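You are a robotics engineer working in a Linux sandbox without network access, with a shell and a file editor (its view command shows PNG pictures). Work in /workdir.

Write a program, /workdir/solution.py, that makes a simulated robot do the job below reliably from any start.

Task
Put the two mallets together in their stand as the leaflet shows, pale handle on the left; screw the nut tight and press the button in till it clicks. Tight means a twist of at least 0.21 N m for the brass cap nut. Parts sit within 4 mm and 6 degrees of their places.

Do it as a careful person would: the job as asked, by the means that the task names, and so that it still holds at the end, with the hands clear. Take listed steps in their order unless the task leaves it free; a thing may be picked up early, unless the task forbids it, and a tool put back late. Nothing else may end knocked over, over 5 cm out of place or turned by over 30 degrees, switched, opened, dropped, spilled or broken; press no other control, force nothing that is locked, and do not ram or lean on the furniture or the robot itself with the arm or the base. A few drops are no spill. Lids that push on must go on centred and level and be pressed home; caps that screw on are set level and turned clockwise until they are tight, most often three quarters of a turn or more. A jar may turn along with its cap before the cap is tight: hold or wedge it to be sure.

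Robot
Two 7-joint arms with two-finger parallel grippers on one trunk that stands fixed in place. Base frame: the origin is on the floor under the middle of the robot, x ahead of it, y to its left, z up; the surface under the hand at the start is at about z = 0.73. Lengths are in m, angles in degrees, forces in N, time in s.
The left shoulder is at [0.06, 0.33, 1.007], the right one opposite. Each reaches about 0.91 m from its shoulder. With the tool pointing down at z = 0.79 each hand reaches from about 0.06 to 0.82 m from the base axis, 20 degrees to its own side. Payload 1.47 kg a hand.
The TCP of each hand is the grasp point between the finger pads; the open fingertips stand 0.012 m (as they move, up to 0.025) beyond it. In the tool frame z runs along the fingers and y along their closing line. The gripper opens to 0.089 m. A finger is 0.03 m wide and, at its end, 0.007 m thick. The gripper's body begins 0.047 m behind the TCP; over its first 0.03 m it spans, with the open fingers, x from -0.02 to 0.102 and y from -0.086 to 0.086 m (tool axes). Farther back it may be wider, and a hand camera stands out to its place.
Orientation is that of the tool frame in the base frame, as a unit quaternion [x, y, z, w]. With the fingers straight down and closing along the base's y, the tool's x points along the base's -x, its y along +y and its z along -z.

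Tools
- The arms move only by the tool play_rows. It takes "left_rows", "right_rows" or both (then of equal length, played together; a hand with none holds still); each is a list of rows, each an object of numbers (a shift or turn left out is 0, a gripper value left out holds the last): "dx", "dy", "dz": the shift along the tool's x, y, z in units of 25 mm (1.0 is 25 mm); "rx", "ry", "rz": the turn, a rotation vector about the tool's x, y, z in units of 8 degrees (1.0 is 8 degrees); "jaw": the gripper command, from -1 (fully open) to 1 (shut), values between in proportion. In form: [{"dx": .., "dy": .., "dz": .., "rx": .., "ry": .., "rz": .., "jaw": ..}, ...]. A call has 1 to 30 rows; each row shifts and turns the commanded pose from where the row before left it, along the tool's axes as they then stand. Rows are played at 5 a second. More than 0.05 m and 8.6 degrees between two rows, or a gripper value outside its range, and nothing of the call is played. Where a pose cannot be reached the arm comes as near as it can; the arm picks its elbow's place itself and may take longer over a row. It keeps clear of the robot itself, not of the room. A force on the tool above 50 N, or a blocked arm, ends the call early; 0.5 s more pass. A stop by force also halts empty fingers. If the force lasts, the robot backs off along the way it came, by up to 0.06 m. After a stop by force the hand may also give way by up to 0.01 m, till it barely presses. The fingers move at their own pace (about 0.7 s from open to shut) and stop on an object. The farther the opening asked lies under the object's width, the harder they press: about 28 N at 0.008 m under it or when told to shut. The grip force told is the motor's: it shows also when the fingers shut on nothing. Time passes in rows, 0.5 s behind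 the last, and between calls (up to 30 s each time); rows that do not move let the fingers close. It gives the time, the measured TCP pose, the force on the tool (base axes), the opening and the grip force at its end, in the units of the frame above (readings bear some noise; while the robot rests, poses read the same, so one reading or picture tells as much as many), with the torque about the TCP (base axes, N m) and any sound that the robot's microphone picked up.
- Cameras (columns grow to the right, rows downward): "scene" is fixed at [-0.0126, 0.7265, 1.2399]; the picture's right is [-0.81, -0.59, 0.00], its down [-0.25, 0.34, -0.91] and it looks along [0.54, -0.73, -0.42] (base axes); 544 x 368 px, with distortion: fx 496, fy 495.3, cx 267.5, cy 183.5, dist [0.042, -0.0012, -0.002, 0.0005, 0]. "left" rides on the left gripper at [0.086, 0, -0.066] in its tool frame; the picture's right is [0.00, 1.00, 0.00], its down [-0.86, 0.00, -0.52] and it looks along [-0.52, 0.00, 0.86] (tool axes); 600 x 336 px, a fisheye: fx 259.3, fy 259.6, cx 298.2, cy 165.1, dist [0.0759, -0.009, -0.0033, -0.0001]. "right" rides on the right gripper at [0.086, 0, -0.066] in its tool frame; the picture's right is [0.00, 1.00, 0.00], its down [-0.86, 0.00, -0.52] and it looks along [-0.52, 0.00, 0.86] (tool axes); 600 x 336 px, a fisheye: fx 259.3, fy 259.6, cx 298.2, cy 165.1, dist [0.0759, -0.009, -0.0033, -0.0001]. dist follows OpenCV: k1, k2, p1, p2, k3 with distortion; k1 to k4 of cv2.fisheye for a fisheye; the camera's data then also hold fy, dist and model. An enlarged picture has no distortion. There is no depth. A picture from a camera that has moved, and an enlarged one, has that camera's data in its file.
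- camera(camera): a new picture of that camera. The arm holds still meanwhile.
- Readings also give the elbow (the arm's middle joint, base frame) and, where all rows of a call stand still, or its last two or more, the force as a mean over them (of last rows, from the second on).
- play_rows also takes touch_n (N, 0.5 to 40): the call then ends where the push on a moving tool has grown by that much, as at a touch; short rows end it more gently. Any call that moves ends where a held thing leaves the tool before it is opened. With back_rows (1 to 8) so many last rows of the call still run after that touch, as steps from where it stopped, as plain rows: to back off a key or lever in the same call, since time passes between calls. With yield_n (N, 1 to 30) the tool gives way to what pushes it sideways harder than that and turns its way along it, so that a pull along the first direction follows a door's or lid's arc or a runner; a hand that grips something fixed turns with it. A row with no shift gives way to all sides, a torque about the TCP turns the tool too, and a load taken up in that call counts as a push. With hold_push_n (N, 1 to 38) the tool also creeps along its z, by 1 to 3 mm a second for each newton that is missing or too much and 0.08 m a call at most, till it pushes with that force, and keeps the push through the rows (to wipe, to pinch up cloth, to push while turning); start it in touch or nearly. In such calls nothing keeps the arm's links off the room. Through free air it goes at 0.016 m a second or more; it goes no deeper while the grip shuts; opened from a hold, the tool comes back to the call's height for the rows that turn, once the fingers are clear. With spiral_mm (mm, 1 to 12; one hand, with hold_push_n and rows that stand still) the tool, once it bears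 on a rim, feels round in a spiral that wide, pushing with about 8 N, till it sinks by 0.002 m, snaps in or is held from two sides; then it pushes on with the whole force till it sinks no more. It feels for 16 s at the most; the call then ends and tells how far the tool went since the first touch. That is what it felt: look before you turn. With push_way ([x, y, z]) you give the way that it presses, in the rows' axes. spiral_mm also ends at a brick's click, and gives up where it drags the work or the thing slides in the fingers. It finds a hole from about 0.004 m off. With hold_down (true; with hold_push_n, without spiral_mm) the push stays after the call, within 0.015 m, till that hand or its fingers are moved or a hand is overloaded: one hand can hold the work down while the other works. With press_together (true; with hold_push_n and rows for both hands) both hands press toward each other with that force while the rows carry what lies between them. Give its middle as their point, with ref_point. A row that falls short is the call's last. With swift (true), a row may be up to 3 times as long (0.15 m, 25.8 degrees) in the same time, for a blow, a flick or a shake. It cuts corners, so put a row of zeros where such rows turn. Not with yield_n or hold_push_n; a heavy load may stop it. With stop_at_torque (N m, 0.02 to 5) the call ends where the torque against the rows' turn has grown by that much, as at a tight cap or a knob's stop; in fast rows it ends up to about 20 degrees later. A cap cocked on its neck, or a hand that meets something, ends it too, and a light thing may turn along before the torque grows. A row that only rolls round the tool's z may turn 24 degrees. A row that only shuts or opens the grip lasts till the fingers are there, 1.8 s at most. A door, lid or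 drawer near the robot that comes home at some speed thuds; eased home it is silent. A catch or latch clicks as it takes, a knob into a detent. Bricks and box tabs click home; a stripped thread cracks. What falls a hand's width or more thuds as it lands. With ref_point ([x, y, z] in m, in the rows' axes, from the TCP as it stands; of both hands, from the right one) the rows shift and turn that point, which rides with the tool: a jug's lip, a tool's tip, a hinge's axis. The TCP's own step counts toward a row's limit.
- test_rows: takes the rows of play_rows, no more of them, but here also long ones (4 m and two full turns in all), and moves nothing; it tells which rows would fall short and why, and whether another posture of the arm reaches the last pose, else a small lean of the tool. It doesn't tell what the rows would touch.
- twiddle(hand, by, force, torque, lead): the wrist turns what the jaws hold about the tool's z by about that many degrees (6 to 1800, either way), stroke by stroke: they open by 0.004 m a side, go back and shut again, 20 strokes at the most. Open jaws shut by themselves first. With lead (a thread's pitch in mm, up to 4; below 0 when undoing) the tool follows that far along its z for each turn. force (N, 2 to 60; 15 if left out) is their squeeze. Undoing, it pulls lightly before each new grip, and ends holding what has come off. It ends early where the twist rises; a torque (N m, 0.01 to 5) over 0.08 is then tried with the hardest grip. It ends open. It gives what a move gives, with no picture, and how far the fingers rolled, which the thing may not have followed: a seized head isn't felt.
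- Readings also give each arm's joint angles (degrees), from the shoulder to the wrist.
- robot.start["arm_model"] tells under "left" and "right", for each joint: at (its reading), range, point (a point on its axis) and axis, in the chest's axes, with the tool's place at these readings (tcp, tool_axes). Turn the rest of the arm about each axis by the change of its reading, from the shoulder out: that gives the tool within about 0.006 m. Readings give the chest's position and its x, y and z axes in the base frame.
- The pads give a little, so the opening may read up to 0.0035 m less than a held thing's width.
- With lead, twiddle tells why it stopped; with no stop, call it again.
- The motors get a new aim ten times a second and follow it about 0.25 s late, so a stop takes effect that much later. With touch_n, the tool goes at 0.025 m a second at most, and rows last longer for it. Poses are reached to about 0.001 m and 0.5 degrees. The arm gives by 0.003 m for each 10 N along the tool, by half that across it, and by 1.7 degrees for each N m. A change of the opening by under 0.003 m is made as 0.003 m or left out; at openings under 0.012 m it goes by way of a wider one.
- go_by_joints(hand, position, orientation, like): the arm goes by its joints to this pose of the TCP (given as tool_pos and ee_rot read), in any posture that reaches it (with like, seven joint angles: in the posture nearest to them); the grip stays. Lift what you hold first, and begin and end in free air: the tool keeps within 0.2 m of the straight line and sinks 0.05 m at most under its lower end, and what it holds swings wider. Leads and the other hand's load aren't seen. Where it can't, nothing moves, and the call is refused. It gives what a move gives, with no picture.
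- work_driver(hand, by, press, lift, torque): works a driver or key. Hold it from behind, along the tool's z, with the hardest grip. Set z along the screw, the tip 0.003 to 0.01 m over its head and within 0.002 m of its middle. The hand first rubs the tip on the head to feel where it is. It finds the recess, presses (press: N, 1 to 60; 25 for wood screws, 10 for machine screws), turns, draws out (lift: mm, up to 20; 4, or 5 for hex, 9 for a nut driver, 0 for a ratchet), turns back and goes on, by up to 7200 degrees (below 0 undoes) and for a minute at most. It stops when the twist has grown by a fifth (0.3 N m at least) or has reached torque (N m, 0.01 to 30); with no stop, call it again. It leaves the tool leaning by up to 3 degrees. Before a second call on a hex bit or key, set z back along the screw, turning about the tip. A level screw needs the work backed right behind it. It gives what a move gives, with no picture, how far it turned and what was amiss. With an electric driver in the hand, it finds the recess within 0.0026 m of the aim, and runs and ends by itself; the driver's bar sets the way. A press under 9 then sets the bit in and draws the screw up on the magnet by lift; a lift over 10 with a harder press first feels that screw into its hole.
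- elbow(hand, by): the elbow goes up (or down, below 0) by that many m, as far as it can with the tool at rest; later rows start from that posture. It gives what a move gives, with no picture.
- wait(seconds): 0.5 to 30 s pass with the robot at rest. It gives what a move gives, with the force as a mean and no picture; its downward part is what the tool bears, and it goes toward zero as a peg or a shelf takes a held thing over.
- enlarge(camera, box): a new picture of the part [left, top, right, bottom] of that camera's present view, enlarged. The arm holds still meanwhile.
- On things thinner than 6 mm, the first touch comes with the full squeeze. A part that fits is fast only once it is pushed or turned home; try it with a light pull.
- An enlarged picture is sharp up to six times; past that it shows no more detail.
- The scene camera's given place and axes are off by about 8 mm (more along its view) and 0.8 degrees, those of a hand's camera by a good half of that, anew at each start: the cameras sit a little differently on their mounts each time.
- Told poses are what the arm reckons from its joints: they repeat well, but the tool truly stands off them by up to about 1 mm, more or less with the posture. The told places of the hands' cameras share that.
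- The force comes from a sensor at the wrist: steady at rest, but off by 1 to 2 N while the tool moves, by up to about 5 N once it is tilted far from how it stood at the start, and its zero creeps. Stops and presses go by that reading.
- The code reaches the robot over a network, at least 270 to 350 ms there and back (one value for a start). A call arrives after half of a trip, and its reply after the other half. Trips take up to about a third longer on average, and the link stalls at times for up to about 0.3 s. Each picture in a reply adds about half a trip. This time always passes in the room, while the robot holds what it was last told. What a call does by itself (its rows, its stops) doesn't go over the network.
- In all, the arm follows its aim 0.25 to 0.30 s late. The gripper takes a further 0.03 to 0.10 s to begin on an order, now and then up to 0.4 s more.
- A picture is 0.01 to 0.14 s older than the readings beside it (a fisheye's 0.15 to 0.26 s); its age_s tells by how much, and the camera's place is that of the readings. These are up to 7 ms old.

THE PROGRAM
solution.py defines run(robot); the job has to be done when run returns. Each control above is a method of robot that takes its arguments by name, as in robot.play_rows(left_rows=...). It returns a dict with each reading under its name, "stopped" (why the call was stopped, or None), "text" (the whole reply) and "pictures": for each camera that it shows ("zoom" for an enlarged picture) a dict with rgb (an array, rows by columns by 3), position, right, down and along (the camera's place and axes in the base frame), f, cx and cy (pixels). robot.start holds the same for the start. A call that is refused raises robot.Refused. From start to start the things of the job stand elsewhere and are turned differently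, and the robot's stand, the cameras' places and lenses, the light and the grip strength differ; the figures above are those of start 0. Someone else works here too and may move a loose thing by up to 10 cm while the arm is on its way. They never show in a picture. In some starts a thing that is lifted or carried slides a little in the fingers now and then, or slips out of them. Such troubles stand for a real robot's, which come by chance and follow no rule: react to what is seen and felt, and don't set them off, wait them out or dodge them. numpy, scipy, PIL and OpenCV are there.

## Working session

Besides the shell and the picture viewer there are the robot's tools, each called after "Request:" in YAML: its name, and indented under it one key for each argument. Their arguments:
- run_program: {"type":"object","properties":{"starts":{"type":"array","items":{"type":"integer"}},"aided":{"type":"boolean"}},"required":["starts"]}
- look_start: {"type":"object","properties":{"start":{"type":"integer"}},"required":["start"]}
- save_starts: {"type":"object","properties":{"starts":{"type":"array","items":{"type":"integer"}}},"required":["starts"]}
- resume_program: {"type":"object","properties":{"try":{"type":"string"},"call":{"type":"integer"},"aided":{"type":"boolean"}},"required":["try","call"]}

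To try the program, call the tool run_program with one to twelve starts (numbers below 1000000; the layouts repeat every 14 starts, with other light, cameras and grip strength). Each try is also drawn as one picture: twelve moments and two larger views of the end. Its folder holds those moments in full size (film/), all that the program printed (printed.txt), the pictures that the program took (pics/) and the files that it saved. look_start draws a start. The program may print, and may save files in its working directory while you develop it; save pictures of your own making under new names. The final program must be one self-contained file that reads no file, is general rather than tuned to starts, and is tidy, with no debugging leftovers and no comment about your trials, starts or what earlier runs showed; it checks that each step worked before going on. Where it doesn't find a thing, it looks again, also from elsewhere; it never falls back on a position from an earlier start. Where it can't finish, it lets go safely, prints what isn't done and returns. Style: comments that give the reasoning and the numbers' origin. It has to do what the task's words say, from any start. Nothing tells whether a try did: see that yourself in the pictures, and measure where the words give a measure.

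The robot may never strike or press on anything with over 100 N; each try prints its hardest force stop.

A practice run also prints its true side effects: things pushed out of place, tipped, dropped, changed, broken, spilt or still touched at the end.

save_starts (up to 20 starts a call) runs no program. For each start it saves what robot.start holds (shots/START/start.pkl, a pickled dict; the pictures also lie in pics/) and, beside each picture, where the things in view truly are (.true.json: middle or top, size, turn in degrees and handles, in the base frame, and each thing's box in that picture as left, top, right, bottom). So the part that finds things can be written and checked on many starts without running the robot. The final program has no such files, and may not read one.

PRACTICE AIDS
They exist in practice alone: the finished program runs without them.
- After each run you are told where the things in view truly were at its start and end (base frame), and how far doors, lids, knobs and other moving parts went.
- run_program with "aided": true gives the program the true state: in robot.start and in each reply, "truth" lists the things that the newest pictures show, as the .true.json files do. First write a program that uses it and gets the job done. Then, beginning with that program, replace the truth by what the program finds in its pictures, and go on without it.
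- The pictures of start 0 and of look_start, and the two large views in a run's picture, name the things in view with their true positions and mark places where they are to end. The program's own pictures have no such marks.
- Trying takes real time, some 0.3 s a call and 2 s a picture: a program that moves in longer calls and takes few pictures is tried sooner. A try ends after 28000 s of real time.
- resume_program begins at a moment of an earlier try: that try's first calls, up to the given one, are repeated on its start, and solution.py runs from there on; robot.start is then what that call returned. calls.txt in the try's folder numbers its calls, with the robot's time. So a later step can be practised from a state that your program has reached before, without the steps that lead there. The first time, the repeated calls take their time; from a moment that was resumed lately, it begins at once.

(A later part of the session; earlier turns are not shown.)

```bash
cd /workdir/dev; wc -l p*.py d_log.py; cat p40_arm.py
```

```text
   211 p10_geom.py
    86 p20_models.py
   272 p30_view.py
   330 p40_arm.py
   274 p50_bench.py
   174 p60_plan.py
   552 p70_job.py
   138 d_log.py
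  2037 total


# ---------------------------------------------------------------------------
# The arms
# ---------------------------------------------------------------------------
class Setback(Exception):
    """A step did not go as planned; the message tells what was seen or felt."""


class Chain:
    """An arm's kinematics, from the model that the robot gives. Joint angles are in radians."""

    def __init__(self, start, side):
        model, chest = start["arm_model"][side], shift(start["chest position"])
        chest[:3, :3] = Rotation.from_matrix(np.transpose(start["chest axes"])).as_matrix()
        self.at, (self.low, self.high) = np.radians(model["at"]), np.radians(model["range"]).T
        self.points, self.axes = apply(chest, model["point"]), unit(model["axis"]) @ chest[:3, :3].T
        self.tool = chest @ shift(model["tcp"])
        self.tool[:3, :3] = chest[:3, :3] @ Rotation.from_matrix(np.transpose(model["tool_axes"])).as_matrix()
        # The elbow is straight at 23 degrees; the arm itself stops short of that, so stay 15 degrees off.
        self.low[3] = np.radians(38)
        self.low[[4, 5, 6]] += np.radians(8)
        self.high[[3, 4, 5, 6]] -= np.radians(8)
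        # First guesses for the inverse: postures with the elbow up and the hand over the table.
        guesses = np.radians(np.random.default_rng(0).uniform(
            (-80, -60, 0, 40, -165, -85, -165), (80, 80, 0, 170, 165, 165, 165), (150000, 7)))
        poses = self.forward(guesses)[0]
        useful = (poses[:, 0, 3] > 0.3) & (np.abs(poses[:, 2, 3] - TABLE - 0.2) < 0.25) & (poses[:, 2, 2] < 0.2)
        self.guesses, self.tree = guesses[useful], cKDTree(self.key(poses[useful]))

    @staticmethod
    def key(poses):
        return np.c_[poses[:, :3, 3], 0.15 * poses[:, :3, 0], 0.25 * poses[:, :3, 2]]

    def forward(self, q):
        """For a stack of postures: the tool poses, and a point on each joint's axis with that axis."""
        R, t, points, axes = np.eye(3), np.zeros(3), [], []
        for j in range(7):
            points.append(np.broadcast_to(R @ self.points[j] + t, (len(q), 3)))
            axes.append(np.broadcast_to(R @ self.axes[j], (len(q), 3)))
            K, a = np.cross(np.eye(3), self.axes[j]), (q[:, j] - self.at[j])[:, None, None]
            R = R @ (np.eye(3) + np.sin(a) * K + (1 - np.cos(a)) * (K @ K))
            t = points[-1] - R @ self.points[j]
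        T = np.tile(np.eye(4), (len(q), 1, 1))
        T[:, :3, :3], T[:, :3, 3] = R, t
        return T @ self.tool, np.stack(points, 1), np.stack(axes, 1)

    def jacobian(self, q):
        """The tool poses, and how each joint moves the tool; a radian of turn counts as 0.3 m."""
        T, points, axes = self.forward(q)
        return T, np.concatenate([np.cross(axes, T[:, None, :3, 3] - points), 0.3 * axes], 2)

    def solve(self, poses, q, rounds=24):
        """Postures near q for a stack of poses (damped least squares), and which of them get there."""
        for i in range(rounds):
            T, J = self.jacobian(q)
            twist = Rotation.from_matrix(poses[:, :3, :3] @ T[:, :3, :3].transpose(0, 2, 1)).as_rotvec()
            error = np.c_[poses[:, :3, 3] - T[:, :3, 3], 0.3 * twist]
            # The spare freedom is spent on keeping the elbow up.
            drift = -0.4 * q * np.eye(7)[2] * (i < rounds - 6)
            wanted = error - (drift[:, None] @ J)[:, 0]
            move = drift + (J @ np.linalg.solve(J.transpose(0, 2, 1) @ J + 2e-4 * np.eye(6), wanted[..., None]))[..., 0]
            q = np.clip(q + move / np.maximum(1, np.abs(move).max(1, keepdims=True) / 0.35), self.low, self.high)
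        return q, np.linalg.norm(error, axis=1) < 0.7 * MM

    def ease(self, q):
        """How readily the tool moves in its stiffest direction (m a radian), over the least that will do: the
        robot refuses ways that pass below 0.01, close to a singular posture, and 0.018 leaves a margin."""
        return np.linalg.svd(self.jacobian(q)[1], compute_uv=False)[:, -1] / 0.018

    def strain(self, q):
        """How ill a posture lends itself to straight moves: near a stop, or near a singular one."""
        stop, ease = np.degrees(np.minimum(q - self.low, self.high - q)), self.ease(q)
        return np.where(ease < 1, np.inf, np.exp(-stop / 10).sum(1) + np.exp(1 - ease) + 0.3 * np.abs(q[:, 2]))

    def links(self, q):
        """Balls (centres and radii) that cover the arm from the shoulder to the flange."""
        T, points, _ = self.forward(q)
        line = np.stack([points[:, 1], points[:, 3], points[:, 5], apply(T, [-0.247 * Z])[:, 0], apply(T, [-0.19 * Z])[:, 0]], 1)
        balls = [(line[:, i] + s * (line[:, i + 1] - line[:, i]), radius)
                 for i, (count, radius) in enumerate(((4, 0.08), (8, 0.07), (3, 0.058), (3, 0.048)))
                 for s in np.linspace(0, 1, count)]
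        return np.stack([b[0] for b in balls], 1), np.array([b[1] for b in balls])


class Arm:
    def __init__(self, robot, side, readings, bench):
        self.robot, self.side, self.readings, self.bench = robot, side, readings, bench
        self.chain = Chain(robot.start, side)
        self.camera = Camera(robot.start["pictures"][side], self.pose)
        self.outward, self.random = 1 if side == "left" else -1, np.random.default_rng(0)
        self.load = self.load_pose = None       # the part in the fingers, and its pose in the tool frame
        self.origin = None                      # the pose from which that part was taken
        self.other = self.way_back = None       # the other arm; the pose to which a steadying hand withdraws

    # --- readings
    def call(self, control, **arguments):
        try:
            reply = getattr(self.robot, control)(**arguments)
        except self.robot.Refused as refusal:
            raise Setback(f"the {self.side} arm refused a call: {refusal}")
        self.readings.update({k: v for k, v in reply.items() if k.startswith(("left_", "right_"))})
        return reply

    def reading(self, name):
        return self.readings[f"{self.side}_{name}"]

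    @property
    def pose(self):
        T = shift(self.reading("tool_pos"))
        T[:3, :3] = Rotation.from_quat(self.reading("ee_rot")).as_matrix()
        return T

    @property
    def q(self):
        return np.radians(self.reading("joint angles"))

    @property
    def gap(self):
        return self.reading("finger_gap")

    def photo(self, points=None):
        """An enlarged picture of these points; without points, of the widest square."""
        size = self.camera.lens.size
        low, high = (size - size[1]) / 2, (size + size[1]) / 2
        if points is not None:
            pixels = self.camera.lens.project(apply(inv(self.pose @ self.camera.seat @ self.camera.mount), points))
            middle = np.clip((pixels.min(0) + pixels.max(0)) / 2, 50, size - 50)
            half = np.clip(np.ptp(pixels, axis=0).max() / 2 + 8, 50, size[1] / 2)
            low, high = np.maximum(middle - half, 0), np.minimum(middle + half, size)
        reply = self.call("enlarge", camera=self.side, box=[int(v) for v in (*low, *high)])
        return View(reply["pictures"]["zoom"], self.camera, self.pose, self.gap)

    # --- plain moves
    def play(self, rows, **options):
        return self.call("play_rows", **{f"{self.side}_rows": rows}, **options)

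    def slide(self, target, step=20 * MM, **options):
        """A straight move from the pose that is read now. Only a move that feels its way may be stopped."""
        start = self.pose
        far, degrees = norm(target[:3, 3] - start[:3, 3]), norm(rotvec(inv(start) @ target))
        count = max(1, int(np.ceil(max(far / step, degrees / 6))))
        way = [blend(start, target, i / count) for i in range(count + 1)]
        # Rows count in 25 mm and 8 degrees.
        rows = [dict(zip(("dx", "dy", "dz", "rx", "ry", "rz"), map(float, np.r_[T[:3, 3] / 0.025, rotvec(T) / 8])))
                for T in (inv(a) @ b for a, b in zip(way, way[1:]))]
        for i in range(0, count, 30):
            stopped = self.play(rows[i:i + 30], **options)["stopped"]
            if stopped and not options:
                raise Setback(f"the {self.side} arm was {stopped}")
            if stopped:
                return True
        return False

    def rise(self, height):
        self.slide(shift(height * Z) @ self.pose)

    def settle(self, target, point):
        """Correct until `point` (tool frame) is within 0.5 mm of its aim; a move alone scatters by 1 mm."""
        for _ in range(4):
            if norm(apply(self.pose, point) - apply(target, point)) < 0.5 * MM:
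                return
            self.slide(target)
        if norm(apply(self.pose, point) - apply(target, point)) > 2.5 * MM:
            raise Setback(f"the {self.side} arm falls short of its aim")

    def grip(self, gap):
        if abs(gap - self.gap) > 2 * MM:
            self.play([{"jaw": float(np.clip(1 - 2 * gap / FULL_GAP, -1, 1))}])

    def press(self, newtons, rows, **options):
        """Push straight down with that force for so many rows."""
        down = self.pose[:3, :3].T @ -Z
        return self.play([{}] * rows, hold_push_n=newtons, push_way=[float(v) for v in down], **options)

    # --- room
    def hand_room(self, poses, gap, load=None, spare=0.0, ignore=()):
        """Room (see Bench.room) around the hand at each pose; `load` is points that ride with it."""
        points, radii = hand_skin(round(gap / MM))
        if load is not None:
            points, radii = np.vstack([points, load]), np.r_[radii, np.zeros(len(load))]
        spare = np.broadcast_to(spare, len(poses))[:, None]
        return np.concatenate([self.bench.room(apply(poses[i:i + 100], points), radii + spare[i:i + 100], ignore)
                               for i in range(0, len(poses), 100)])

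    def balls(self, q):
        """Balls that cover the arm, the gripper and the camera."""
        centres, radii = self.chain.links(q)
        hand = np.array([(0, 0, 5), (0, 35, -45), (0, -35, -45), (0, 0, -100), (0, 0, -150), (92, 0, -84)]) * MM
        return (np.concatenate([centres, apply(self.chain.forward(q)[0], hand)], 1),
                np.r_[radii, np.array([32, 42, 42, 62, 55, 30]) * MM])

    def arm_room(self, q, beside=None):
        """Room around the arm's links in each posture, with the other arm in the posture `beside`."""
        room = self.bench.room(*self.chain.links(q))
        if beside is not None:
            (mine, radii), (theirs, their_radii) = self.balls(q), self.other.balls(beside[None])
            apart = np.linalg.norm(mine[:, :, None] - theirs[0], axis=3) - radii[:, None] - their_radii
            room = np.minimum(room, apart.min((1, 2)) / (30 * MM))
        return room

    def postures(self, ways, beside=None):
        """For each way (tool poses passed in straight moves): the best posture at its first pose, and a cost."""
        ways, tries = np.array(ways), 4
        q = self.chain.guesses[self.chain.tree.query(self.chain.key(ways[:, 0]), tries)[1].ravel()]
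        ways, cost = np.repeat(ways, tries, 0), np.zeros(len(q))
        for k in range(ways.shape[1]):
            alive = np.flatnonzero(np.isfinite(cost))
            if not len(alive):
                break
            solved, reached = self.chain.solve(ways[alive, k], q[alive], 12 if k else 24)
            room = self.arm_room(solved, beside)
            # A joint that has to swing far on so short a way would make the arm flip over.
            reached &= (room >= 0) & ((k == 0) | (np.abs(solved - q[alive]).max(1) < np.radians(45)))
            cost[alive] = np.where(reached, np.maximum(cost[alive], self.chain.strain(solved) + 1 - room), np.inf)
            q[alive] = solved
            if k == 0:
                first = q.copy()
        # A wrist that stays near the middle of its ranges needs no wide swings from one job to the next.
        cost = (cost + 0.12 * np.abs(first[:, [4, 6]]).sum(1)).reshape(-1, tries)
        pick = cost.argmin(1)
        return first.reshape(-1, tries, 7)[np.arange(len(pick)), pick], cost.min(1)

    # --- long moves
    def load_points(self):
        return None if self.load is None else apply(self.load_pose, self.load.shape.hull)

    def route(self, goal, shunned, count, spare):
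        """Postures that lead to `goal` in straight joint moves, by way of some of `count` random ones, or None.

        The hand keeps `spare` more room than usual on its way, and the arm keeps off the `shunned` postures."""
        start = self.q
        least_x = min(0.42, *self.chain.forward(np.array([start, goal]))[0][:, 0, 3] - 0.01)

        def free(q):
            poses = self.chain.forward(q)[0]
            # The hand may leave and arrive close to things, but has to gain 2 mm of room with each degree.
            on = np.degrees(np.minimum(np.abs(q - start).max(1), np.abs(q - goal).max(1)))
            clear = (self.arm_room(q, self.other.q) >= 0) & (self.chain.ease(q) >= np.minimum(on / 15, 1))
            for posture in shunned:
                clear &= np.degrees(np.abs(q - posture).max(1)) > np.minimum(on, 12)
            if clear.any():
                clear &= self.hand_room(poses, self.gap, self.load_points(), np.minimum(on * 2 * MM, spare)) >= 0
            # What is carried stays over the table, should it slip.
            return (clear | (on < 1.5)) & (poses[:, 0, 3] > least_x)

        # Waypoints lie about the direct way, mostly higher and drawn in; the first ones just lift the hand off.
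        lifts = np.radians([(0, -up, 0, bend, 0, 0, 0) for up in (8, 18) for bend in (0, 15)])
        scatter = np.radians(self.random.normal((0, -15, 0, 12, 0, 0, 0), (15, 15, 0, 18, 40, 25, 25), (count, 7)))
        nodes = start + np.outer(np.clip(self.random.uniform(-0.5, 1.5, count), 0, 1), goal - start)
        nodes = np.vstack([start + lifts, goal + lifts, nodes + scatter * self.random.uniform(0.2, 1.2, (count, 1))])
        nodes = np.clip(nodes, self.chain.low, self.chain.high)
        nodes = np.vstack([start, goal, nodes[free(nodes)]])
        length = np.linalg.norm((nodes[:, None] - nodes) * (2, 2, 1, 2, 1, 1, 0.5), axis=2) + 0.4
        # Only the legs of the shortest way are tested, until one is found that is free all along.
        passed = set()
        while len(passed) < 60:
            total, before = shortest_path(length, indices=0, return_predecessors=True)
            if not np.isfinite(total[1]):
                break
            path = [1]
            while path[0] != 0:
                path.insert(0, before[path[0]])
            for a, b in (leg for leg in zip(path, path[1:]) if leg not in passed):
                if not free(np.linspace(nodes[a], nodes[b], int(np.degrees(np.abs(nodes[a] - nodes[b]).max()) / 2) + 2)).all():
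                    length[a, b] = length[b, a] = np.inf
                    break
                passed.add((a, b))
            else:
                return nodes[path]
        return None

    def travel(self, pose, posture):
        """Go to the pose by the joints, in legs so short that the robot takes each of them straight."""
        shunned = []
        for count, spare in ((30, 25 * MM), (60, 25 * MM), (60, 15 * MM), (90, 6 * MM)):
            path = self.route(posture, shunned, count, spare)
            if path is None:
                continue
            legs = np.vstack([np.linspace(a, b, int(np.abs((b - a)[:6]).max() / np.radians(70)) + 2)[1:]
                              for a, b in zip(path, path[1:])])
            for q, T in zip(legs, [*self.chain.forward(legs)[0][:-1], pose]):
                try:
                    reply = self.call("go_by_joints", hand=self.side, position=T[:3, 3].tolist(), like=np.degrees(q).tolist(),
                                      orientation=Rotation.from_matrix(T[:3, :3]).as_quat().tolist())
                except Setback:
                    # The robot refuses this leg and has not moved: go round its middle.
                    shunned.append((self.q + q) / 2)
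                    break
                if reply["stopped"]:
                    raise Setback(f"the {self.side} arm was {reply['stopped']}")
            else:
                return
        raise Setback(f"the {self.side} arm finds no free way")

    def go_to_one_of(self, poses, costs):
        """Travel to the cheapest of the poses that is within reach and has room."""
        poses = np.array(poses)
        q, strain = self.postures(poses[:, None], self.other.q)
        costs = costs + strain + 0.1 * np.abs(q - self.q).sum(1)
        for i in np.argsort(costs)[:np.isfinite(costs).sum()]:
            if self.hand_room(poses[i:i + 1], self.gap, self.load_points(), 15 * MM)[0] >= 0:
                return self.travel(poses[i], q[i])
        raise Setback(f"the {self.side} arm cannot get to where it has to look from")

    def rest_pose(self):
        """Drawn back to its own side, high, and out of the other arm's way."""
        return shift([0.36, 0.36 * self.outward, TABLE + 0.33]) @ leaning(0, 20)

    def at_rest(self):
        return norm(self.pose[:3, 3] - self.rest_pose()[:3, 3]) < 0.01

    def rest(self):
        if not self.at_rest():
            self.go_to_one_of([self.rest_pose()], 0)

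    def viewpoint(self, point, distance, bearing, tilt, roll):
        """The tool pose from which the camera faces `point`, `tilt` off the vertical toward `bearing`.

        With no roll the fingers show on the robot's side of the picture."""
        camera = turn(Z, bearing) @ turn(Y, -tilt) @ turn(X, 180) @ turn(Z, 90 + roll) @ shift(-distance * Z)
        return shift(point) @ camera @ inv(self.camera.seat)

    def bearing(self, point):
        return heading(point - self.chain.points[0])


def leaning(bearing, tilt):
    """The tool pointing `tilt` off straight down toward `bearing`, with its camera on the upper side."""
    return turn(Z, bearing) @ turn(Y, -tilt) @ turn(X, 180)
```

```bash
cd /workdir/dev; cat p70_job.py
```

```text
# ---------------------------------------------------------------------------
# The job
# ---------------------------------------------------------------------------
# A step of the leaflet: the part, the handle that it belongs to, and three heights over that handle's butt (mm):
# of the part's foot when it is home, when it first meets the handle, and when the fingers let go of it.
Step = namedtuple("Step", "part handle home meets let_go")

TIGHT = 0.3             # N m: the 0.21 asked for, and a margin for the wrist's reading
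LEAD = 1.25             # mm a turn: the M8 thread of the stud
SHOWS = 0.7             # the least mark for a part that is expected in a place; an empty place gets under 0.3
TRIES = 12              # setbacks in any one step before the job is given up


class Job:
    def __init__(self, robot):
        self.bench = bench = Bench()
        readings = dict(robot.start)
        self.left, self.right = self.arms = [Arm(robot, side, readings, bench) for side in ("left", "right")]
        self.left.other, self.right.other = self.right, self.left
        pale, brown = bench.pale, bench.brown
        # The leaflet's order. The nut rests 2 mm deep on the stud until it is turned; the button's peg goes in
        # loosely by 5 mm and is pressed from there.
        self.steps = [Step(pale, pale, 0, 42, 0), Step(brown, brown, 0, 42, 0),
                      Step(bench.ferrules[0], pale, 120, 208, 120), Step(bench.ferrules[1], brown, 120, 180, 120),
                      Step(bench.head, pale, 134, 208, 134), Step(bench.nut, pale, 209, 218, 216),
                      Step(bench.cross, brown, 134, 180, 134), Step(bench.button, brown, 167, 180, 174)]
        self.mounted, self.done = set(), set()      # the parts that are in the stand, and those that are home too
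        self.leans = {pale: np.eye(4), brown: np.eye(4)}    # how each handle has moved from standing straight
        self.calibrated, self.stocks = False, 0

    # --- where things belong
    def straight(self, handle, height=0):
        """The pose of a part with its foot that high (mm) on a handle that stands straight in its hole.

        The pale handle's hole is the left one, toward +y; the cross head lies along the stand."""
        side = 1 if handle is self.bench.pale else -1
        return self.bench.stand.pose @ shift([0, side * HOLE_SPACING / 2, HOLE_FLOOR + height * MM]) @ turn(Z, 90)

    def stack(self, handle):
        """The steps whose parts are mounted: the handle's own, and those of what is on it."""
        return [step for step in self.steps if step.handle is handle and step.part in self.mounted]

    def to_do(self):
        return [step for step in self.steps if step.part not in self.done]

    def on_axis(self, step, height):
        return self.leans[step.handle] @ self.straight(step.handle, height)

    def is_home(self, step):
        return abs((inv(self.on_axis(step, step.home)) @ step.part.pose)[2, 3]) < 2.5 * MM

    def seat(self, step):
        part, bench = step.part, self.bench
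        tip = apply(self.on_axis(step, 0), step.handle.shape.hull[:, 2].max() * Z)
        # On the pale handle a bore has to be lifted over the stud too, which stands 10 mm above the tenon.
        rise = (step.meets - step.let_go + 10 * (step.meets == 208)) * MM
        return Seat(part, self.on_axis(step, step.let_go), rise, None if part is step.handle else tip,
                    7 * MM if part is bench.button else None, tip[2], exact=True, coaxial=part is bench.nut)

    # --- looking
    def survey(self):
        """Find the stand and the leaflet, and calibrate each hand's camera on the stand."""
        bench, views = self.bench, []
        self.right.rest()
        for x, y in ((0.62, 0.12), (0.57, 0.3), (0.62, -0.1), (0.72, 0.1)):
            views.append(overlook(self.left, np.array([x, y, TABLE])))
            bench.find(bench.stand, views, np.arange(-30, 31, 6))
            bench.find(bench.leaflet, views, np.arange(-24, 25, 4))
            if bench.stand.pose is not None and bench.leaflet.pose is not None:
                break
        else:
            raise Setback("the stand or its leaflet was not seen")
        # With the leaflet known, all else is lower than 0.1 m.
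        bench.set_clutter(np.full(bench.bare.shape, 0.1))
        poses = []
        for arm in self.arms:
            arm.other.rest()
            views = [overlook(arm, bench.stand.middle), *circle_stand(arm, bench)]
            poses.append(bench.calibrate(arm.camera, views))
        bench.stand.pose = blend(*poses, 0.5)
        bench.stand.pose[2, 3] = TABLE
        self.calibrated = True

    def take_stock(self):
        """Look over the whole table, find every loose thing afresh, and map what else is there."""
        bench, views = self.bench, []
        loose = [part for part in bench.parts if part not in self.mounted]
        # At first all parts are laid out the usual way up; one that was lost sight of since may lie anyhow.
        fallen = [part for part in loose if part.pose is None and self.stocks]
        # Each time from 25 mm further round, so that nothing stays hidden behind a finger or a handle.
        foot = bench.stand.pose[:3, 3] + apply(turn(Z, 135 * self.stocks), 25 * MM * X) * bool(self.stocks)
        self.stocks += 1
        # The second round is only for parts that the first did not show.
        for points in ([(-0.1, -0.45), (-0.12, -0.15), (0.06, -0.2), (0.04, 0.05), (-0.1, 0.28)],
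                       [(-0.16, 0.05), (0.1, 0.3), (0.15, -0.05), (0.05, -0.45), (-0.16, -0.3)]):
            for point in foot + np.pad(points, ((0, 0), (0, 1))):
                arm = self.left if point[1] > 0 else self.right
                arm.other.rest()
                arm.grip(FULL_GAP)
                with contextlib.suppress(Setback):
                    views.append(overlook(arm, point))
            bench.find_parts(loose, views, fallen)
            missing = [part for part in loose if part.pose is None]
            if not missing:
                break
            fallen += missing
        seen = bench.examine(bench.leaflet, views, bench.leaflet.pose)
        if seen[0] > SURE:
            bench.leaflet.pose = seen[1]
        bench.map_clutter(views)

    def measure_stack(self, arm, handle):
        """See how a handle leans in its hole, and how high its uppermost part sits. Returns whether that part shows."""
        steps = self.stack(handle)
        # The nut and the button can stand anywhere between two heights, so they say nothing about the handle.
        last, firm = steps[-1], [s for s in steps if s.let_go == s.home]
        tip = apply(handle.pose, handle.shape.hull[:, 2].max() * Z) + 28 * MM * np.vstack([np.eye(3), -np.eye(3)])
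        view = arm.photo(np.vstack([tip, *(s.part.points() for s in (firm[-1], last) if s.part is not handle)]))
        others = self.bench.known([s.part for s in firm]) + ([Placed(arm.load.shape, arm.pose @ arm.load_pose)] if arm.load else [])
        straight = [Placed(s.part.shape, self.straight(handle, s.home)) for s in firm]

        def lean(v):
            return about(self.straight(handle, 20)[:3, 3], nudge(v))

        # The hole leaves the handle 1.5 degrees of play each way. The shifts take up the camera's own error,
        # which the load shares; more than 4 mm of it is a mismatch.
        spread = (0.7, 0.7, 0.5, 1.0, 1.0, 3 if self.bench.cross in self.mounted and handle is self.bench.brown else 0.01)
        fits = [fit([view], straight, lean, spread, 2 * MM, others, (0, 0, 0, a, b, 0)) for a in (0, -1.1, 1.1) for b in (0, -1.1, 1.1)]
        v, support = max(fits, key=lambda f: f[1].sum() + f[1][-1] - np.maximum(np.abs(f[0][:3]) - 4, 0).sum())
        placed = [Placed(t.shape, lean(v) @ t.pose) for t in straight]
        if last not in firm:
            others = [t for t in others if t is not last.part]
            home = Placed(last.part.shape, lean(v) @ self.straight(handle, last.home))
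            (up,), edges = max((fit([view], [home], lambda u: shift(u[0] * MM * home.pose[:3, 2]), [3], 1.5 * MM, others + placed, [u])
                                for u in range(0, last.let_go - last.home + 2, 2)), key=lambda f: f[1][0])
            placed, support = [*placed, Placed(home.shape, home.pose @ shift(up * MM * Z))], [*support, *edges]
        marks = [mark(view.colour_share(t, others + [o for o in placed if o is not t]), edges) for t, edges in zip(placed, support)]
        # A load may hide all but the handle's tip, and then that is all that matters.
        if (max(marks) if arm.load else marks[-1]) < SHOWS:
            return False
        self.leans[handle] = lean(v)
        for step, t in zip(steps, placed):
            step.part.pose = t.pose
        return True

    def inspect(self):
        """Look at the stand from the front, and count as mounted, or as home, only what shows so."""
        # The part that went astray may have dropped into its place.
        for step in self.to_do()[:1]:
            if step.part.pose is None:
                self.mount(step, step.home)
        if not self.mounted:
            return
        arm, point = self.left, self.bench.stand.pose[:3, 3] + 0.17 * Z
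        options = list(itertools.product((0.26, 0.3, 0.34), range(-45, 31, 15), (55, 45, 35)))
        arm.other.rest()
        arm.grip(FULL_GAP)
        arm.go_to_one_of([arm.viewpoint(point, distance, bearing, tilt, 0) for distance, bearing, tilt in options],
                         np.array([10 * distance + abs(bearing) / 30 - tilt / 15 for distance, bearing, tilt in options]))
        for handle in (self.bench.pale, self.bench.brown):
            for step in self.stack(handle)[::-1]:
                if self.measure_stack(arm, handle):
                    if not self.is_home(step):
                        self.done.discard(step.part)
                    break
                self.unmount(step)

    def mount(self, step, height):
        step.part.pose = self.on_axis(step, height)
        self.mounted.add(step.part)

    def unmount(self, step):
        step.part.pose, self.leans[step.handle] = None, np.eye(4)
        self.mounted.discard(step.part)
        self.done.discard(step.part)

    def measure_load(self, arm):
        """See how the part lies in the fingers: it can have slid along the pads, or swung between them.
        Returns whether it lies about as was thought."""
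        part, tool = arm.load, arm.pose
        pose, pivot = tool @ arm.load_pose, (fingertip(part.width) - 8 * MM) * Z
        view = arm.photo(apply(pose, part.shape.hull * 1.3 - 0.3 * part.shape.middle))

        def move(v):
            return tool @ about(pivot, nudge(v)) @ inv(tool)

        fits = []
        for far, swing in ((0, 0), (4, 7), (9, 16)):
            starts = {(x, 0, z, 0, ry, 0) for x in (-far, 0, far) for z in (-far, 0, far) for ry in (-swing, 0, swing)}
            fits += [fit([view], [Placed(part.shape, pose)], move, (3, 1, 3, 0.3, 4, 0.3), 2.5 * MM, (), s) for s in starts]
            v, support = max(fits, key=lambda f: f[1][0])
            # With most of its edges in place, no other pose can match better.
            if support[0] > 0.7:
                break
        if mark(view.colour_share(Placed(part.shape, move(v) @ pose), ()), support[0]) < SHOWS:
            raise Setback(f"the {part.name} cannot be made out in the fingers")
        arm.load_pose = inv(tool) @ move(v) @ pose
        return norm(v[:3]) < 5 and norm(v[3:]) < 5

    # --- taking and putting
    def holds(self, arm):
        """The pads give by up to 3.5 mm; any other opening means that the part is gone, or is held askew."""
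        return -6 * MM < arm.gap - arm.load.width < 3 * MM

    def check_hold(self, arm):
        if not self.holds(arm):
            raise Setback(f"the fingers are {arm.gap / MM:.0f} mm apart on the {arm.load.name}")

    def reach_for(self, part, plan):
        """Bring the open fingers round the part. Returns the pose over it from which they came down."""
        arm = plan.arm
        arm.other.rest()
        arm.grip(part.width + OPENING)
        arm.travel(plan.way[0], plan.posture)
        # Someone may have moved it meanwhile, so look again from close by.
        view = arm.photo(apply(part.pose, part.shape.hull * 1.5 - 0.5 * part.shape.middle))
        score, pose = self.bench.examine(part, [view], part.pose, 12 * MM)
        if score < SURE:
            self.bench.let_downs.append((part, part.middle))
            part.pose = None
            raise Setback(f"the {part.name} is not where it was seen")
        way = pose @ inv(part.pose) @ plan.way
        part.pose = pose
        arm.slide(way[0])
        if arm.slide(way[-1], touch_n=5) and arm.pose[2, 3] > way[-1][2, 3] + 1.5 * MM:
            raise Setback(f"the fingers met something on their way to the {part.name}")
        arm.settle(way[-1], np.zeros(3))
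        return way[0]

    def take(self, part, plan):
        arm, above = plan.arm, self.reach_for(part, plan)
        arm.grip(0)
        arm.load, arm.load_pose, arm.origin, part.pose = part, inv(plan.grasp), part.pose, None
        if not self.holds(arm):
            gap = arm.gap
            self.let_go(arm, above[2, 3] - arm.pose[2, 3])
            raise Setback(f"the fingers shut to {gap / MM:.0f} mm on the {part.name}")
        arm.slide(above)
        self.check_hold(arm)

    def let_go(self, arm, rise):
        part, arm.load = arm.load, None
        arm.grip(max(part.width, arm.gap) + OPENING)
        arm.rise(rise)

    def present(self, arm, seat):
        """Carry the load to the seat and measure it in the fingers. Returns the pose that it is to get."""
        for _ in range(3):
            grasp = inv(arm.load_pose)
            ways = seat.ways(grasp)
            detour = np.array([norm(rotvec(inv(arm.pose) @ way[0])) for way in ways])
            cost, i, posture = best_placing(arm, seat, grasp, np.minimum(detour / 60, 0.5), arm.other.q)
            if not np.isfinite(cost):
                raise Setback(f"there is no way to place the {arm.load.name} as it lies in the fingers")
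            arm.travel(ways[i, 0], posture)
            self.check_hold(arm)
            if self.measure_load(arm):
                break
        return seat.goals[i]

    def lower(self, arm, goal, start, beyond):
        """Hold the load `start` over the goal, then feel down, to `beyond` it. Returns how far short it stops."""
        axis, tool = goal[:3, 2] if goal[2, 2] > 0.95 else Z, goal @ inv(arm.load_pose)

        def short():
            return (apply(arm.pose @ arm.load_pose, np.zeros(3)) - goal[:3, 3]) @ axis

        arm.slide(shift(max(short(), start) * axis) @ tool)
        arm.slide(shift(start * axis) @ tool)
        arm.settle(shift(start * axis) @ tool, arm.load_pose[:3, 3])
        touched = arm.slide(shift(-beyond * axis) @ tool, 5 * MM, touch_n=4)
        self.check_hold(arm)
        return short() if touched else -np.inf

    def put_down(self, arm, spot):
        goal = self.present(arm, spot)
        if not -10 * MM < self.lower(arm, goal, 4 * MM, 11 * MM) < 2 * MM:
            raise Setback(f"the {spot.part.name} did not meet the table where it should")
        spot.part.pose = goal @ inv(spot.pose) @ spot.rest
        self.let_go(arm, lift_over(arm.pose, spot.top + 30 * MM))

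    def detour(self, part, seat, later, limit):
        """The first move (plan, spot) of the shortest chain of moves over the table after which the part gets
        to its seat, each at a cost under `limit`. Only a part that has no other way is moved more than once."""
        places = free_spots(self.bench, self.arms, part)
        untried = [[Spot(part, shift(place) @ turn(Z, yaw), lie, rest) for place in places
                    for yaw in range(0, part.period or 360, 45 if part.turns_matter(lie) else 360)]
                   for lie, rest in [*zip(part.lies, part.lies), *part.topples]]
        reached = [(None, part.pose)]
        for first, start in reached:
            for spots in filter(None, untried):
                plans = list(itertools.islice(takings(self.arms, start, spots[0]), 10))
                for spot in list(spots) if plans else ():
                    plan = best_plan(plans, spot, 4 if first is None else 1)
                    if plan.cost < limit:
                        with later():
                            if best_plan(takings(self.arms, spot.rest, seat), seat, 2).cost < min(limit, 2 * AWKWARD):
                                return first or (plan, spot)
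                        spots.remove(spot)
                        if limit == np.inf:
                            reached.append((first or (plan, spot), spot.rest))
        return None

    def prepare(self, step, later=contextlib.nullcontext):
        """A plan that takes the step's part to its seat. If there is no good one, as the bench will be `later`,
        the part is first moved to a free place on the table, which hands it over or turns it round."""
        part = step.part
        for moves_left in range(4, -1, -1):
            with later():
                seat = self.seat(step)
                plan = best_plan(takings(self.arms, part.pose, seat), seat)
            move = plan.cost > AWKWARD and moves_left and part not in self.mounted and self.detour(part, seat, later, plan.cost - 1)
            if not move:
                return plan
            self.take(part, move[0])
            self.put_down(move[0].arm, move[1])

    @contextlib.contextmanager
    def as_before(self, step):
        """Lets the bench be for a while as it will be when that step's turn comes."""
        earlier = [s for s in self.steps[:self.steps.index(step)] if s.part not in self.mounted]
        poses = [s.part.pose for s in earlier]
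        for s in earlier:
            s.part.pose = self.on_axis(s, s.home)
        try:
            yield
        finally:
            for s, pose in zip(earlier, poses):
                s.part.pose = pose

    # --- the steps
    def bring(self, arm, step):
        """Bring the load onto its handle, or into its hole, as far as it goes by itself."""
        part, depth = step.part, (step.meets - step.let_go) * MM
        # A part that has slid on by 40 mm drops the rest of the way; the nut and the button have to be right.
        play = 4.5 * MM if depth > 10 * MM else 2.5 * MM
        for _ in range(4):
            seat = self.seat(step)
            goal = self.present(arm, seat)
            if part is not step.handle:
                if not self.measure_stack(arm, step.handle):
                    raise Setback(f"the {step.handle.name} does not show as it should")
                goal = self.on_axis(step, step.let_go) @ inv(seat.pose) @ goal
            short = self.lower(arm, goal, depth + 4 * MM, 7 * MM)
            if depth > 10 * MM and play < short < depth + 3 * MM:
                # It binds, or rests on a chamfer: push it on, giving way to the sides.
                arm.press(8, 25, yield_n=2)
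                self.check_hold(arm)
                short = (arm.pose @ arm.load_pose)[2, 3] - goal[2, 3]
            if -5 * MM < short < play:
                return
            arm.slide(shift((seat.rise + HOVER - max(short, -6 * MM)) * goal[:3, 2]) @ arm.pose)
            self.check_hold(arm)
        raise Setback(f"the {part.name} does not go into its place")

    def leave(self, arm, step):
        """Let go of the part, and see that it stays on its handle."""
        arm.load = None
        self.mount(step, step.let_go)
        arm.grip(step.part.width + OPENING)
        arm.rise(lift_over(arm.pose, self.seat(step).top + 25 * MM))
        if not self.measure_stack(arm, step.handle):
            raise Setback(f"the {step.part.name} does not show in its place")

    def steady(self, arm, handle):
        """Take the handle by its waist, 88 mm over the butt: it would turn along with the nut."""
        waist = apply(handle.pose, 88 * MM * Z)
        options = list(itertools.product(range(-60, 61, 10), (77, 68, 85, 60), (0, 180)))
        ways = np.array([[shift(waist) @ leaning(arm.bearing(waist) + side, tilt) @ turn(Z, roll) @ shift(-back * MM * Z)
                          for back in (70, 50, 30, 10)] for side, tilt, roll in options])
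        cost, i, posture = best_way(arm, ways, 50 * MM, np.array([abs(tilt - 77) / 20 for _, tilt, _ in options]), beside=arm.other.q)
        if not np.isfinite(cost):
            raise Setback(f"the {arm.side} hand cannot get at the {handle.name}")
        arm.grip(50 * MM)
        arm.travel(ways[i, 0], posture)
        arm.way_back = ways[i, 0]
        if arm.slide(ways[i, -1], touch_n=5):
            raise Setback(f"the fingers met something on their way to the {handle.name}")
        arm.settle(ways[i, -1], np.zeros(3))
        arm.grip(0)
        if not 20 * MM < arm.gap < 34 * MM:
            raise Setback(f"the {handle.name} is not between the fingers")

    def stop_steadying(self, arm):
        if arm.way_back is not None:
            arm.grip(50 * MM)
            arm.slide(arm.way_back)
            arm.way_back = None

    def screw_nut(self, step, plan):
        """Set the nut on the stud, unless it is there already, and turn it until it is tight."""
        nut, arm = step.part, plan.arm
        if nut in self.mounted:
            self.reach_for(nut, plan)
            self.steady(arm.other, step.handle)
            # It may have jammed on its way, so ease it first.
            turns, foot = [-120, 480], nut.pose[:3, 3]
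        else:
            self.take(nut, plan)
            self.present(arm, self.seat(step))
            self.steady(arm.other, step.handle)
            self.bring(arm, step)
            turns, foot = [360], (arm.pose @ arm.load_pose)[:3, 3]
            arm.load = None
            self.mount(step, step.let_go)
        # After a first turn the nut stays on by itself. The fingers then go down to just over the head, from
        # where they reach the nut on all of its seven turns.
        low = arm.pose[:3, 3] + self.on_axis(step, step.home)[:3, 3] - foot
        for by in turns + [900] * 4:
            why = arm.call("twiddle", hand=arm.side, by=by, force=15, torque=TIGHT, lead=np.sign(by) * LEAD)["stopped"]
            if by > 0:
                if why:
                    break
                arm.slide(shift(low - arm.pose[:3, 3]) @ arm.pose, 5 * MM)
        if "torque asked for" not in (why or ""):
            raise Setback(f"the nut did not get tight: {why or 'it turns on and on'}")
        self.stop_steadying(arm.other)
        self.leave(arm, step)

    def press_button(self, step):
        """Press the button with the shut fingertips, harder and harder, until it clicks."""
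        button = step.part
        crown = apply(button.pose, button.shape.hull[:, 2].max() * Z)
        options = list(itertools.product(EVERY_YAW, (0, 10, 20, 30)))
        # A leaning tool bears on the lower edge of its tips.
        ways = np.array([[shift(crown + up * MM * Z) @ leaning(yaw, tilt) @ shift([(PAD - 3 * MM) * bool(tilt), 0, -fingertip(0)])
                          for up in (20, 5, -9)] for yaw, tilt in options])
        costs = np.array([tilt / 10 for _, tilt in options])
        (cost, i, posture), arm = min(((best_way(arm, ways, 0, costs, [button, self.bench.cross, step.handle]), arm)
                                       for arm in self.arms), key=lambda f: f[0][0] + 0.5 * f[1].at_rest())
        if not np.isfinite(cost):
            raise Setback("no arm reaches the button")
        arm.other.rest()
        arm.grip(0)
        arm.travel(ways[i, 0], posture)
        arm.settle(ways[i, 1], np.zeros(3))
        if not arm.slide(ways[i, 2], 4 * MM, touch_n=3):
            raise Setback("the fingertips did not meet the button")
        heard = any(arm.press(newtons, 10).get("heard") for newtons in (8, 15, 22, 30, 38))
        # The rows count from the commanded pose, which the pressing has left up to 30 mm too deep.
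        arm.rise(40 * MM)
        arm.slide(shift(20 * MM * Z) @ ways[i, 0])
        arm.grip(FULL_GAP)
        if not self.measure_stack(arm, step.handle) or not (heard or self.is_home(step)):
            raise Setback("the button did not click home")

    def do(self, step):
        bench, part = self.bench, step.part
        if part.pose is None:
            raise Setback(f"the {part.name} was not found")
        if part not in self.mounted or part is bench.nut:
            plan = self.prepare(step)
            if not np.isfinite(plan.cost):
                raise Setback(f"no arm can bring the {part.name} to its place")
            if part is bench.nut:
                self.screw_nut(step, plan)
            else:
                self.take(part, plan)
                self.bring(plan.arm, step)
                self.leave(plan.arm, step)
        if part is bench.button:
            self.press_button(step)
        if not self.is_home(step):
            raise Setback(f"the {part.name} stands too high")
        self.done.add(part)

    # --- after a setback
    def withdraw(self, arm):
        """Open fingers that have nothing to carry, and rise until hand and load are clear of everything."""
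        if arm.load and not self.holds(arm):
            # Fingers that have lost their part on its way down a handle shut on that handle.
            on_handle = any(h.distance(apply(arm.pose, fingertip(arm.gap) * Z)) < 3 * MM for h in self.bench.cradles if h in self.mounted)
            if on_handle or arm.gap < 3 * MM:
                arm.load = None
        self.stop_steadying(arm)
        if not arm.load and arm.reading("gripper_force") > 5:
            arm.grip(arm.gap + 2 * OPENING)
        poses = np.array([shift(up * Z) @ arm.pose for up in np.arange(0, 0.16, 0.01)])
        clear = arm.hand_room(poses, arm.gap, arm.load_points(), 10 * MM) >= 0
        if not clear[0]:
            arm.slide(poses[clear.argmax() or -1])

    def put_back(self, arm):
        """Lay the load down by feel, as it may lie anyhow in the fingers: where it was taken, or on a free spot."""
        part, grasp = arm.load, inv(arm.load_pose)
        spots = [shift(spot) @ turn(Z, yaw) @ resting(part.shape, lie) for lie in part.lies
                 for spot in free_spots(self.bench, self.arms, part) for yaw in range(0, 360, 90)]
        arm.other.rest()
        for place in [arm.origin] + spots:
            seat = Seat(part, shift(15 * MM * Z) @ place, rise=20 * MM)
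            cost, i, posture = best_placing(arm, seat, grasp, beside=arm.other.q)
            if np.isfinite(cost):
                arm.travel(seat.ways(grasp)[i, 0], posture)
                return self.put_here(arm)
        raise Setback(f"there is no place to put the {part.name} down")

    def put_here(self, arm):
        height = arm.pose[2, 3]
        arm.slide(shift((TABLE - height) * Z) @ arm.pose, 5 * MM, touch_n=4)
        self.let_go(arm, height - arm.pose[2, 3])

    def free_hands(self):
        for arm in self.arms:
            self.withdraw(arm)
        for arm in self.arms:
            if arm.load:
                self.put_back(arm)

    # --- the whole
    def attempt(self):
        """Go on from whatever state the bench is in, until the job is done or something goes wrong."""
        if self.stocks:
            self.free_hands()
            self.inspect()
        elif not self.calibrated:
            self.survey()
        if any(step.part not in self.mounted for step in self.steps):
            self.take_stock()
        # A part that lies close to the stand may be out of reach once the handles stand: move it beforehand.
        for step in self.steps[4:] if not self.mounted else ():
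            if step.part.pose is not None and step.part is not self.bench.nut:
                self.prepare(step, functools.partial(self.as_before, step))
        for step in self.to_do():
            self.do(step)
        self.inspect()
        if self.to_do():
            raise Setback(f"the {self.to_do()[0].part.name} did not stay in its place")

    def run(self):
        setbacks = Counter()
        while max(setbacks.values(), default=0) < TRIES:
            try:
                self.attempt()
                break
            except Setback as setback:
                print(f"Setback: {setback}.")
                setbacks[len(self.done)] += 1
        with contextlib.suppress(Setback):
            self.free_hands()
        for arm in self.arms:
            with contextlib.suppress(Setback):
                if arm.load:
                    self.put_here(arm)
                arm.rest()
        missing = [step.part.name for step in self.to_do()]
        print(f"Not done: {', '.join(missing)}." if missing else "Both mallets stand assembled; the nut is tight, the button in.")


def run(robot):
    Job(robot).run()
```

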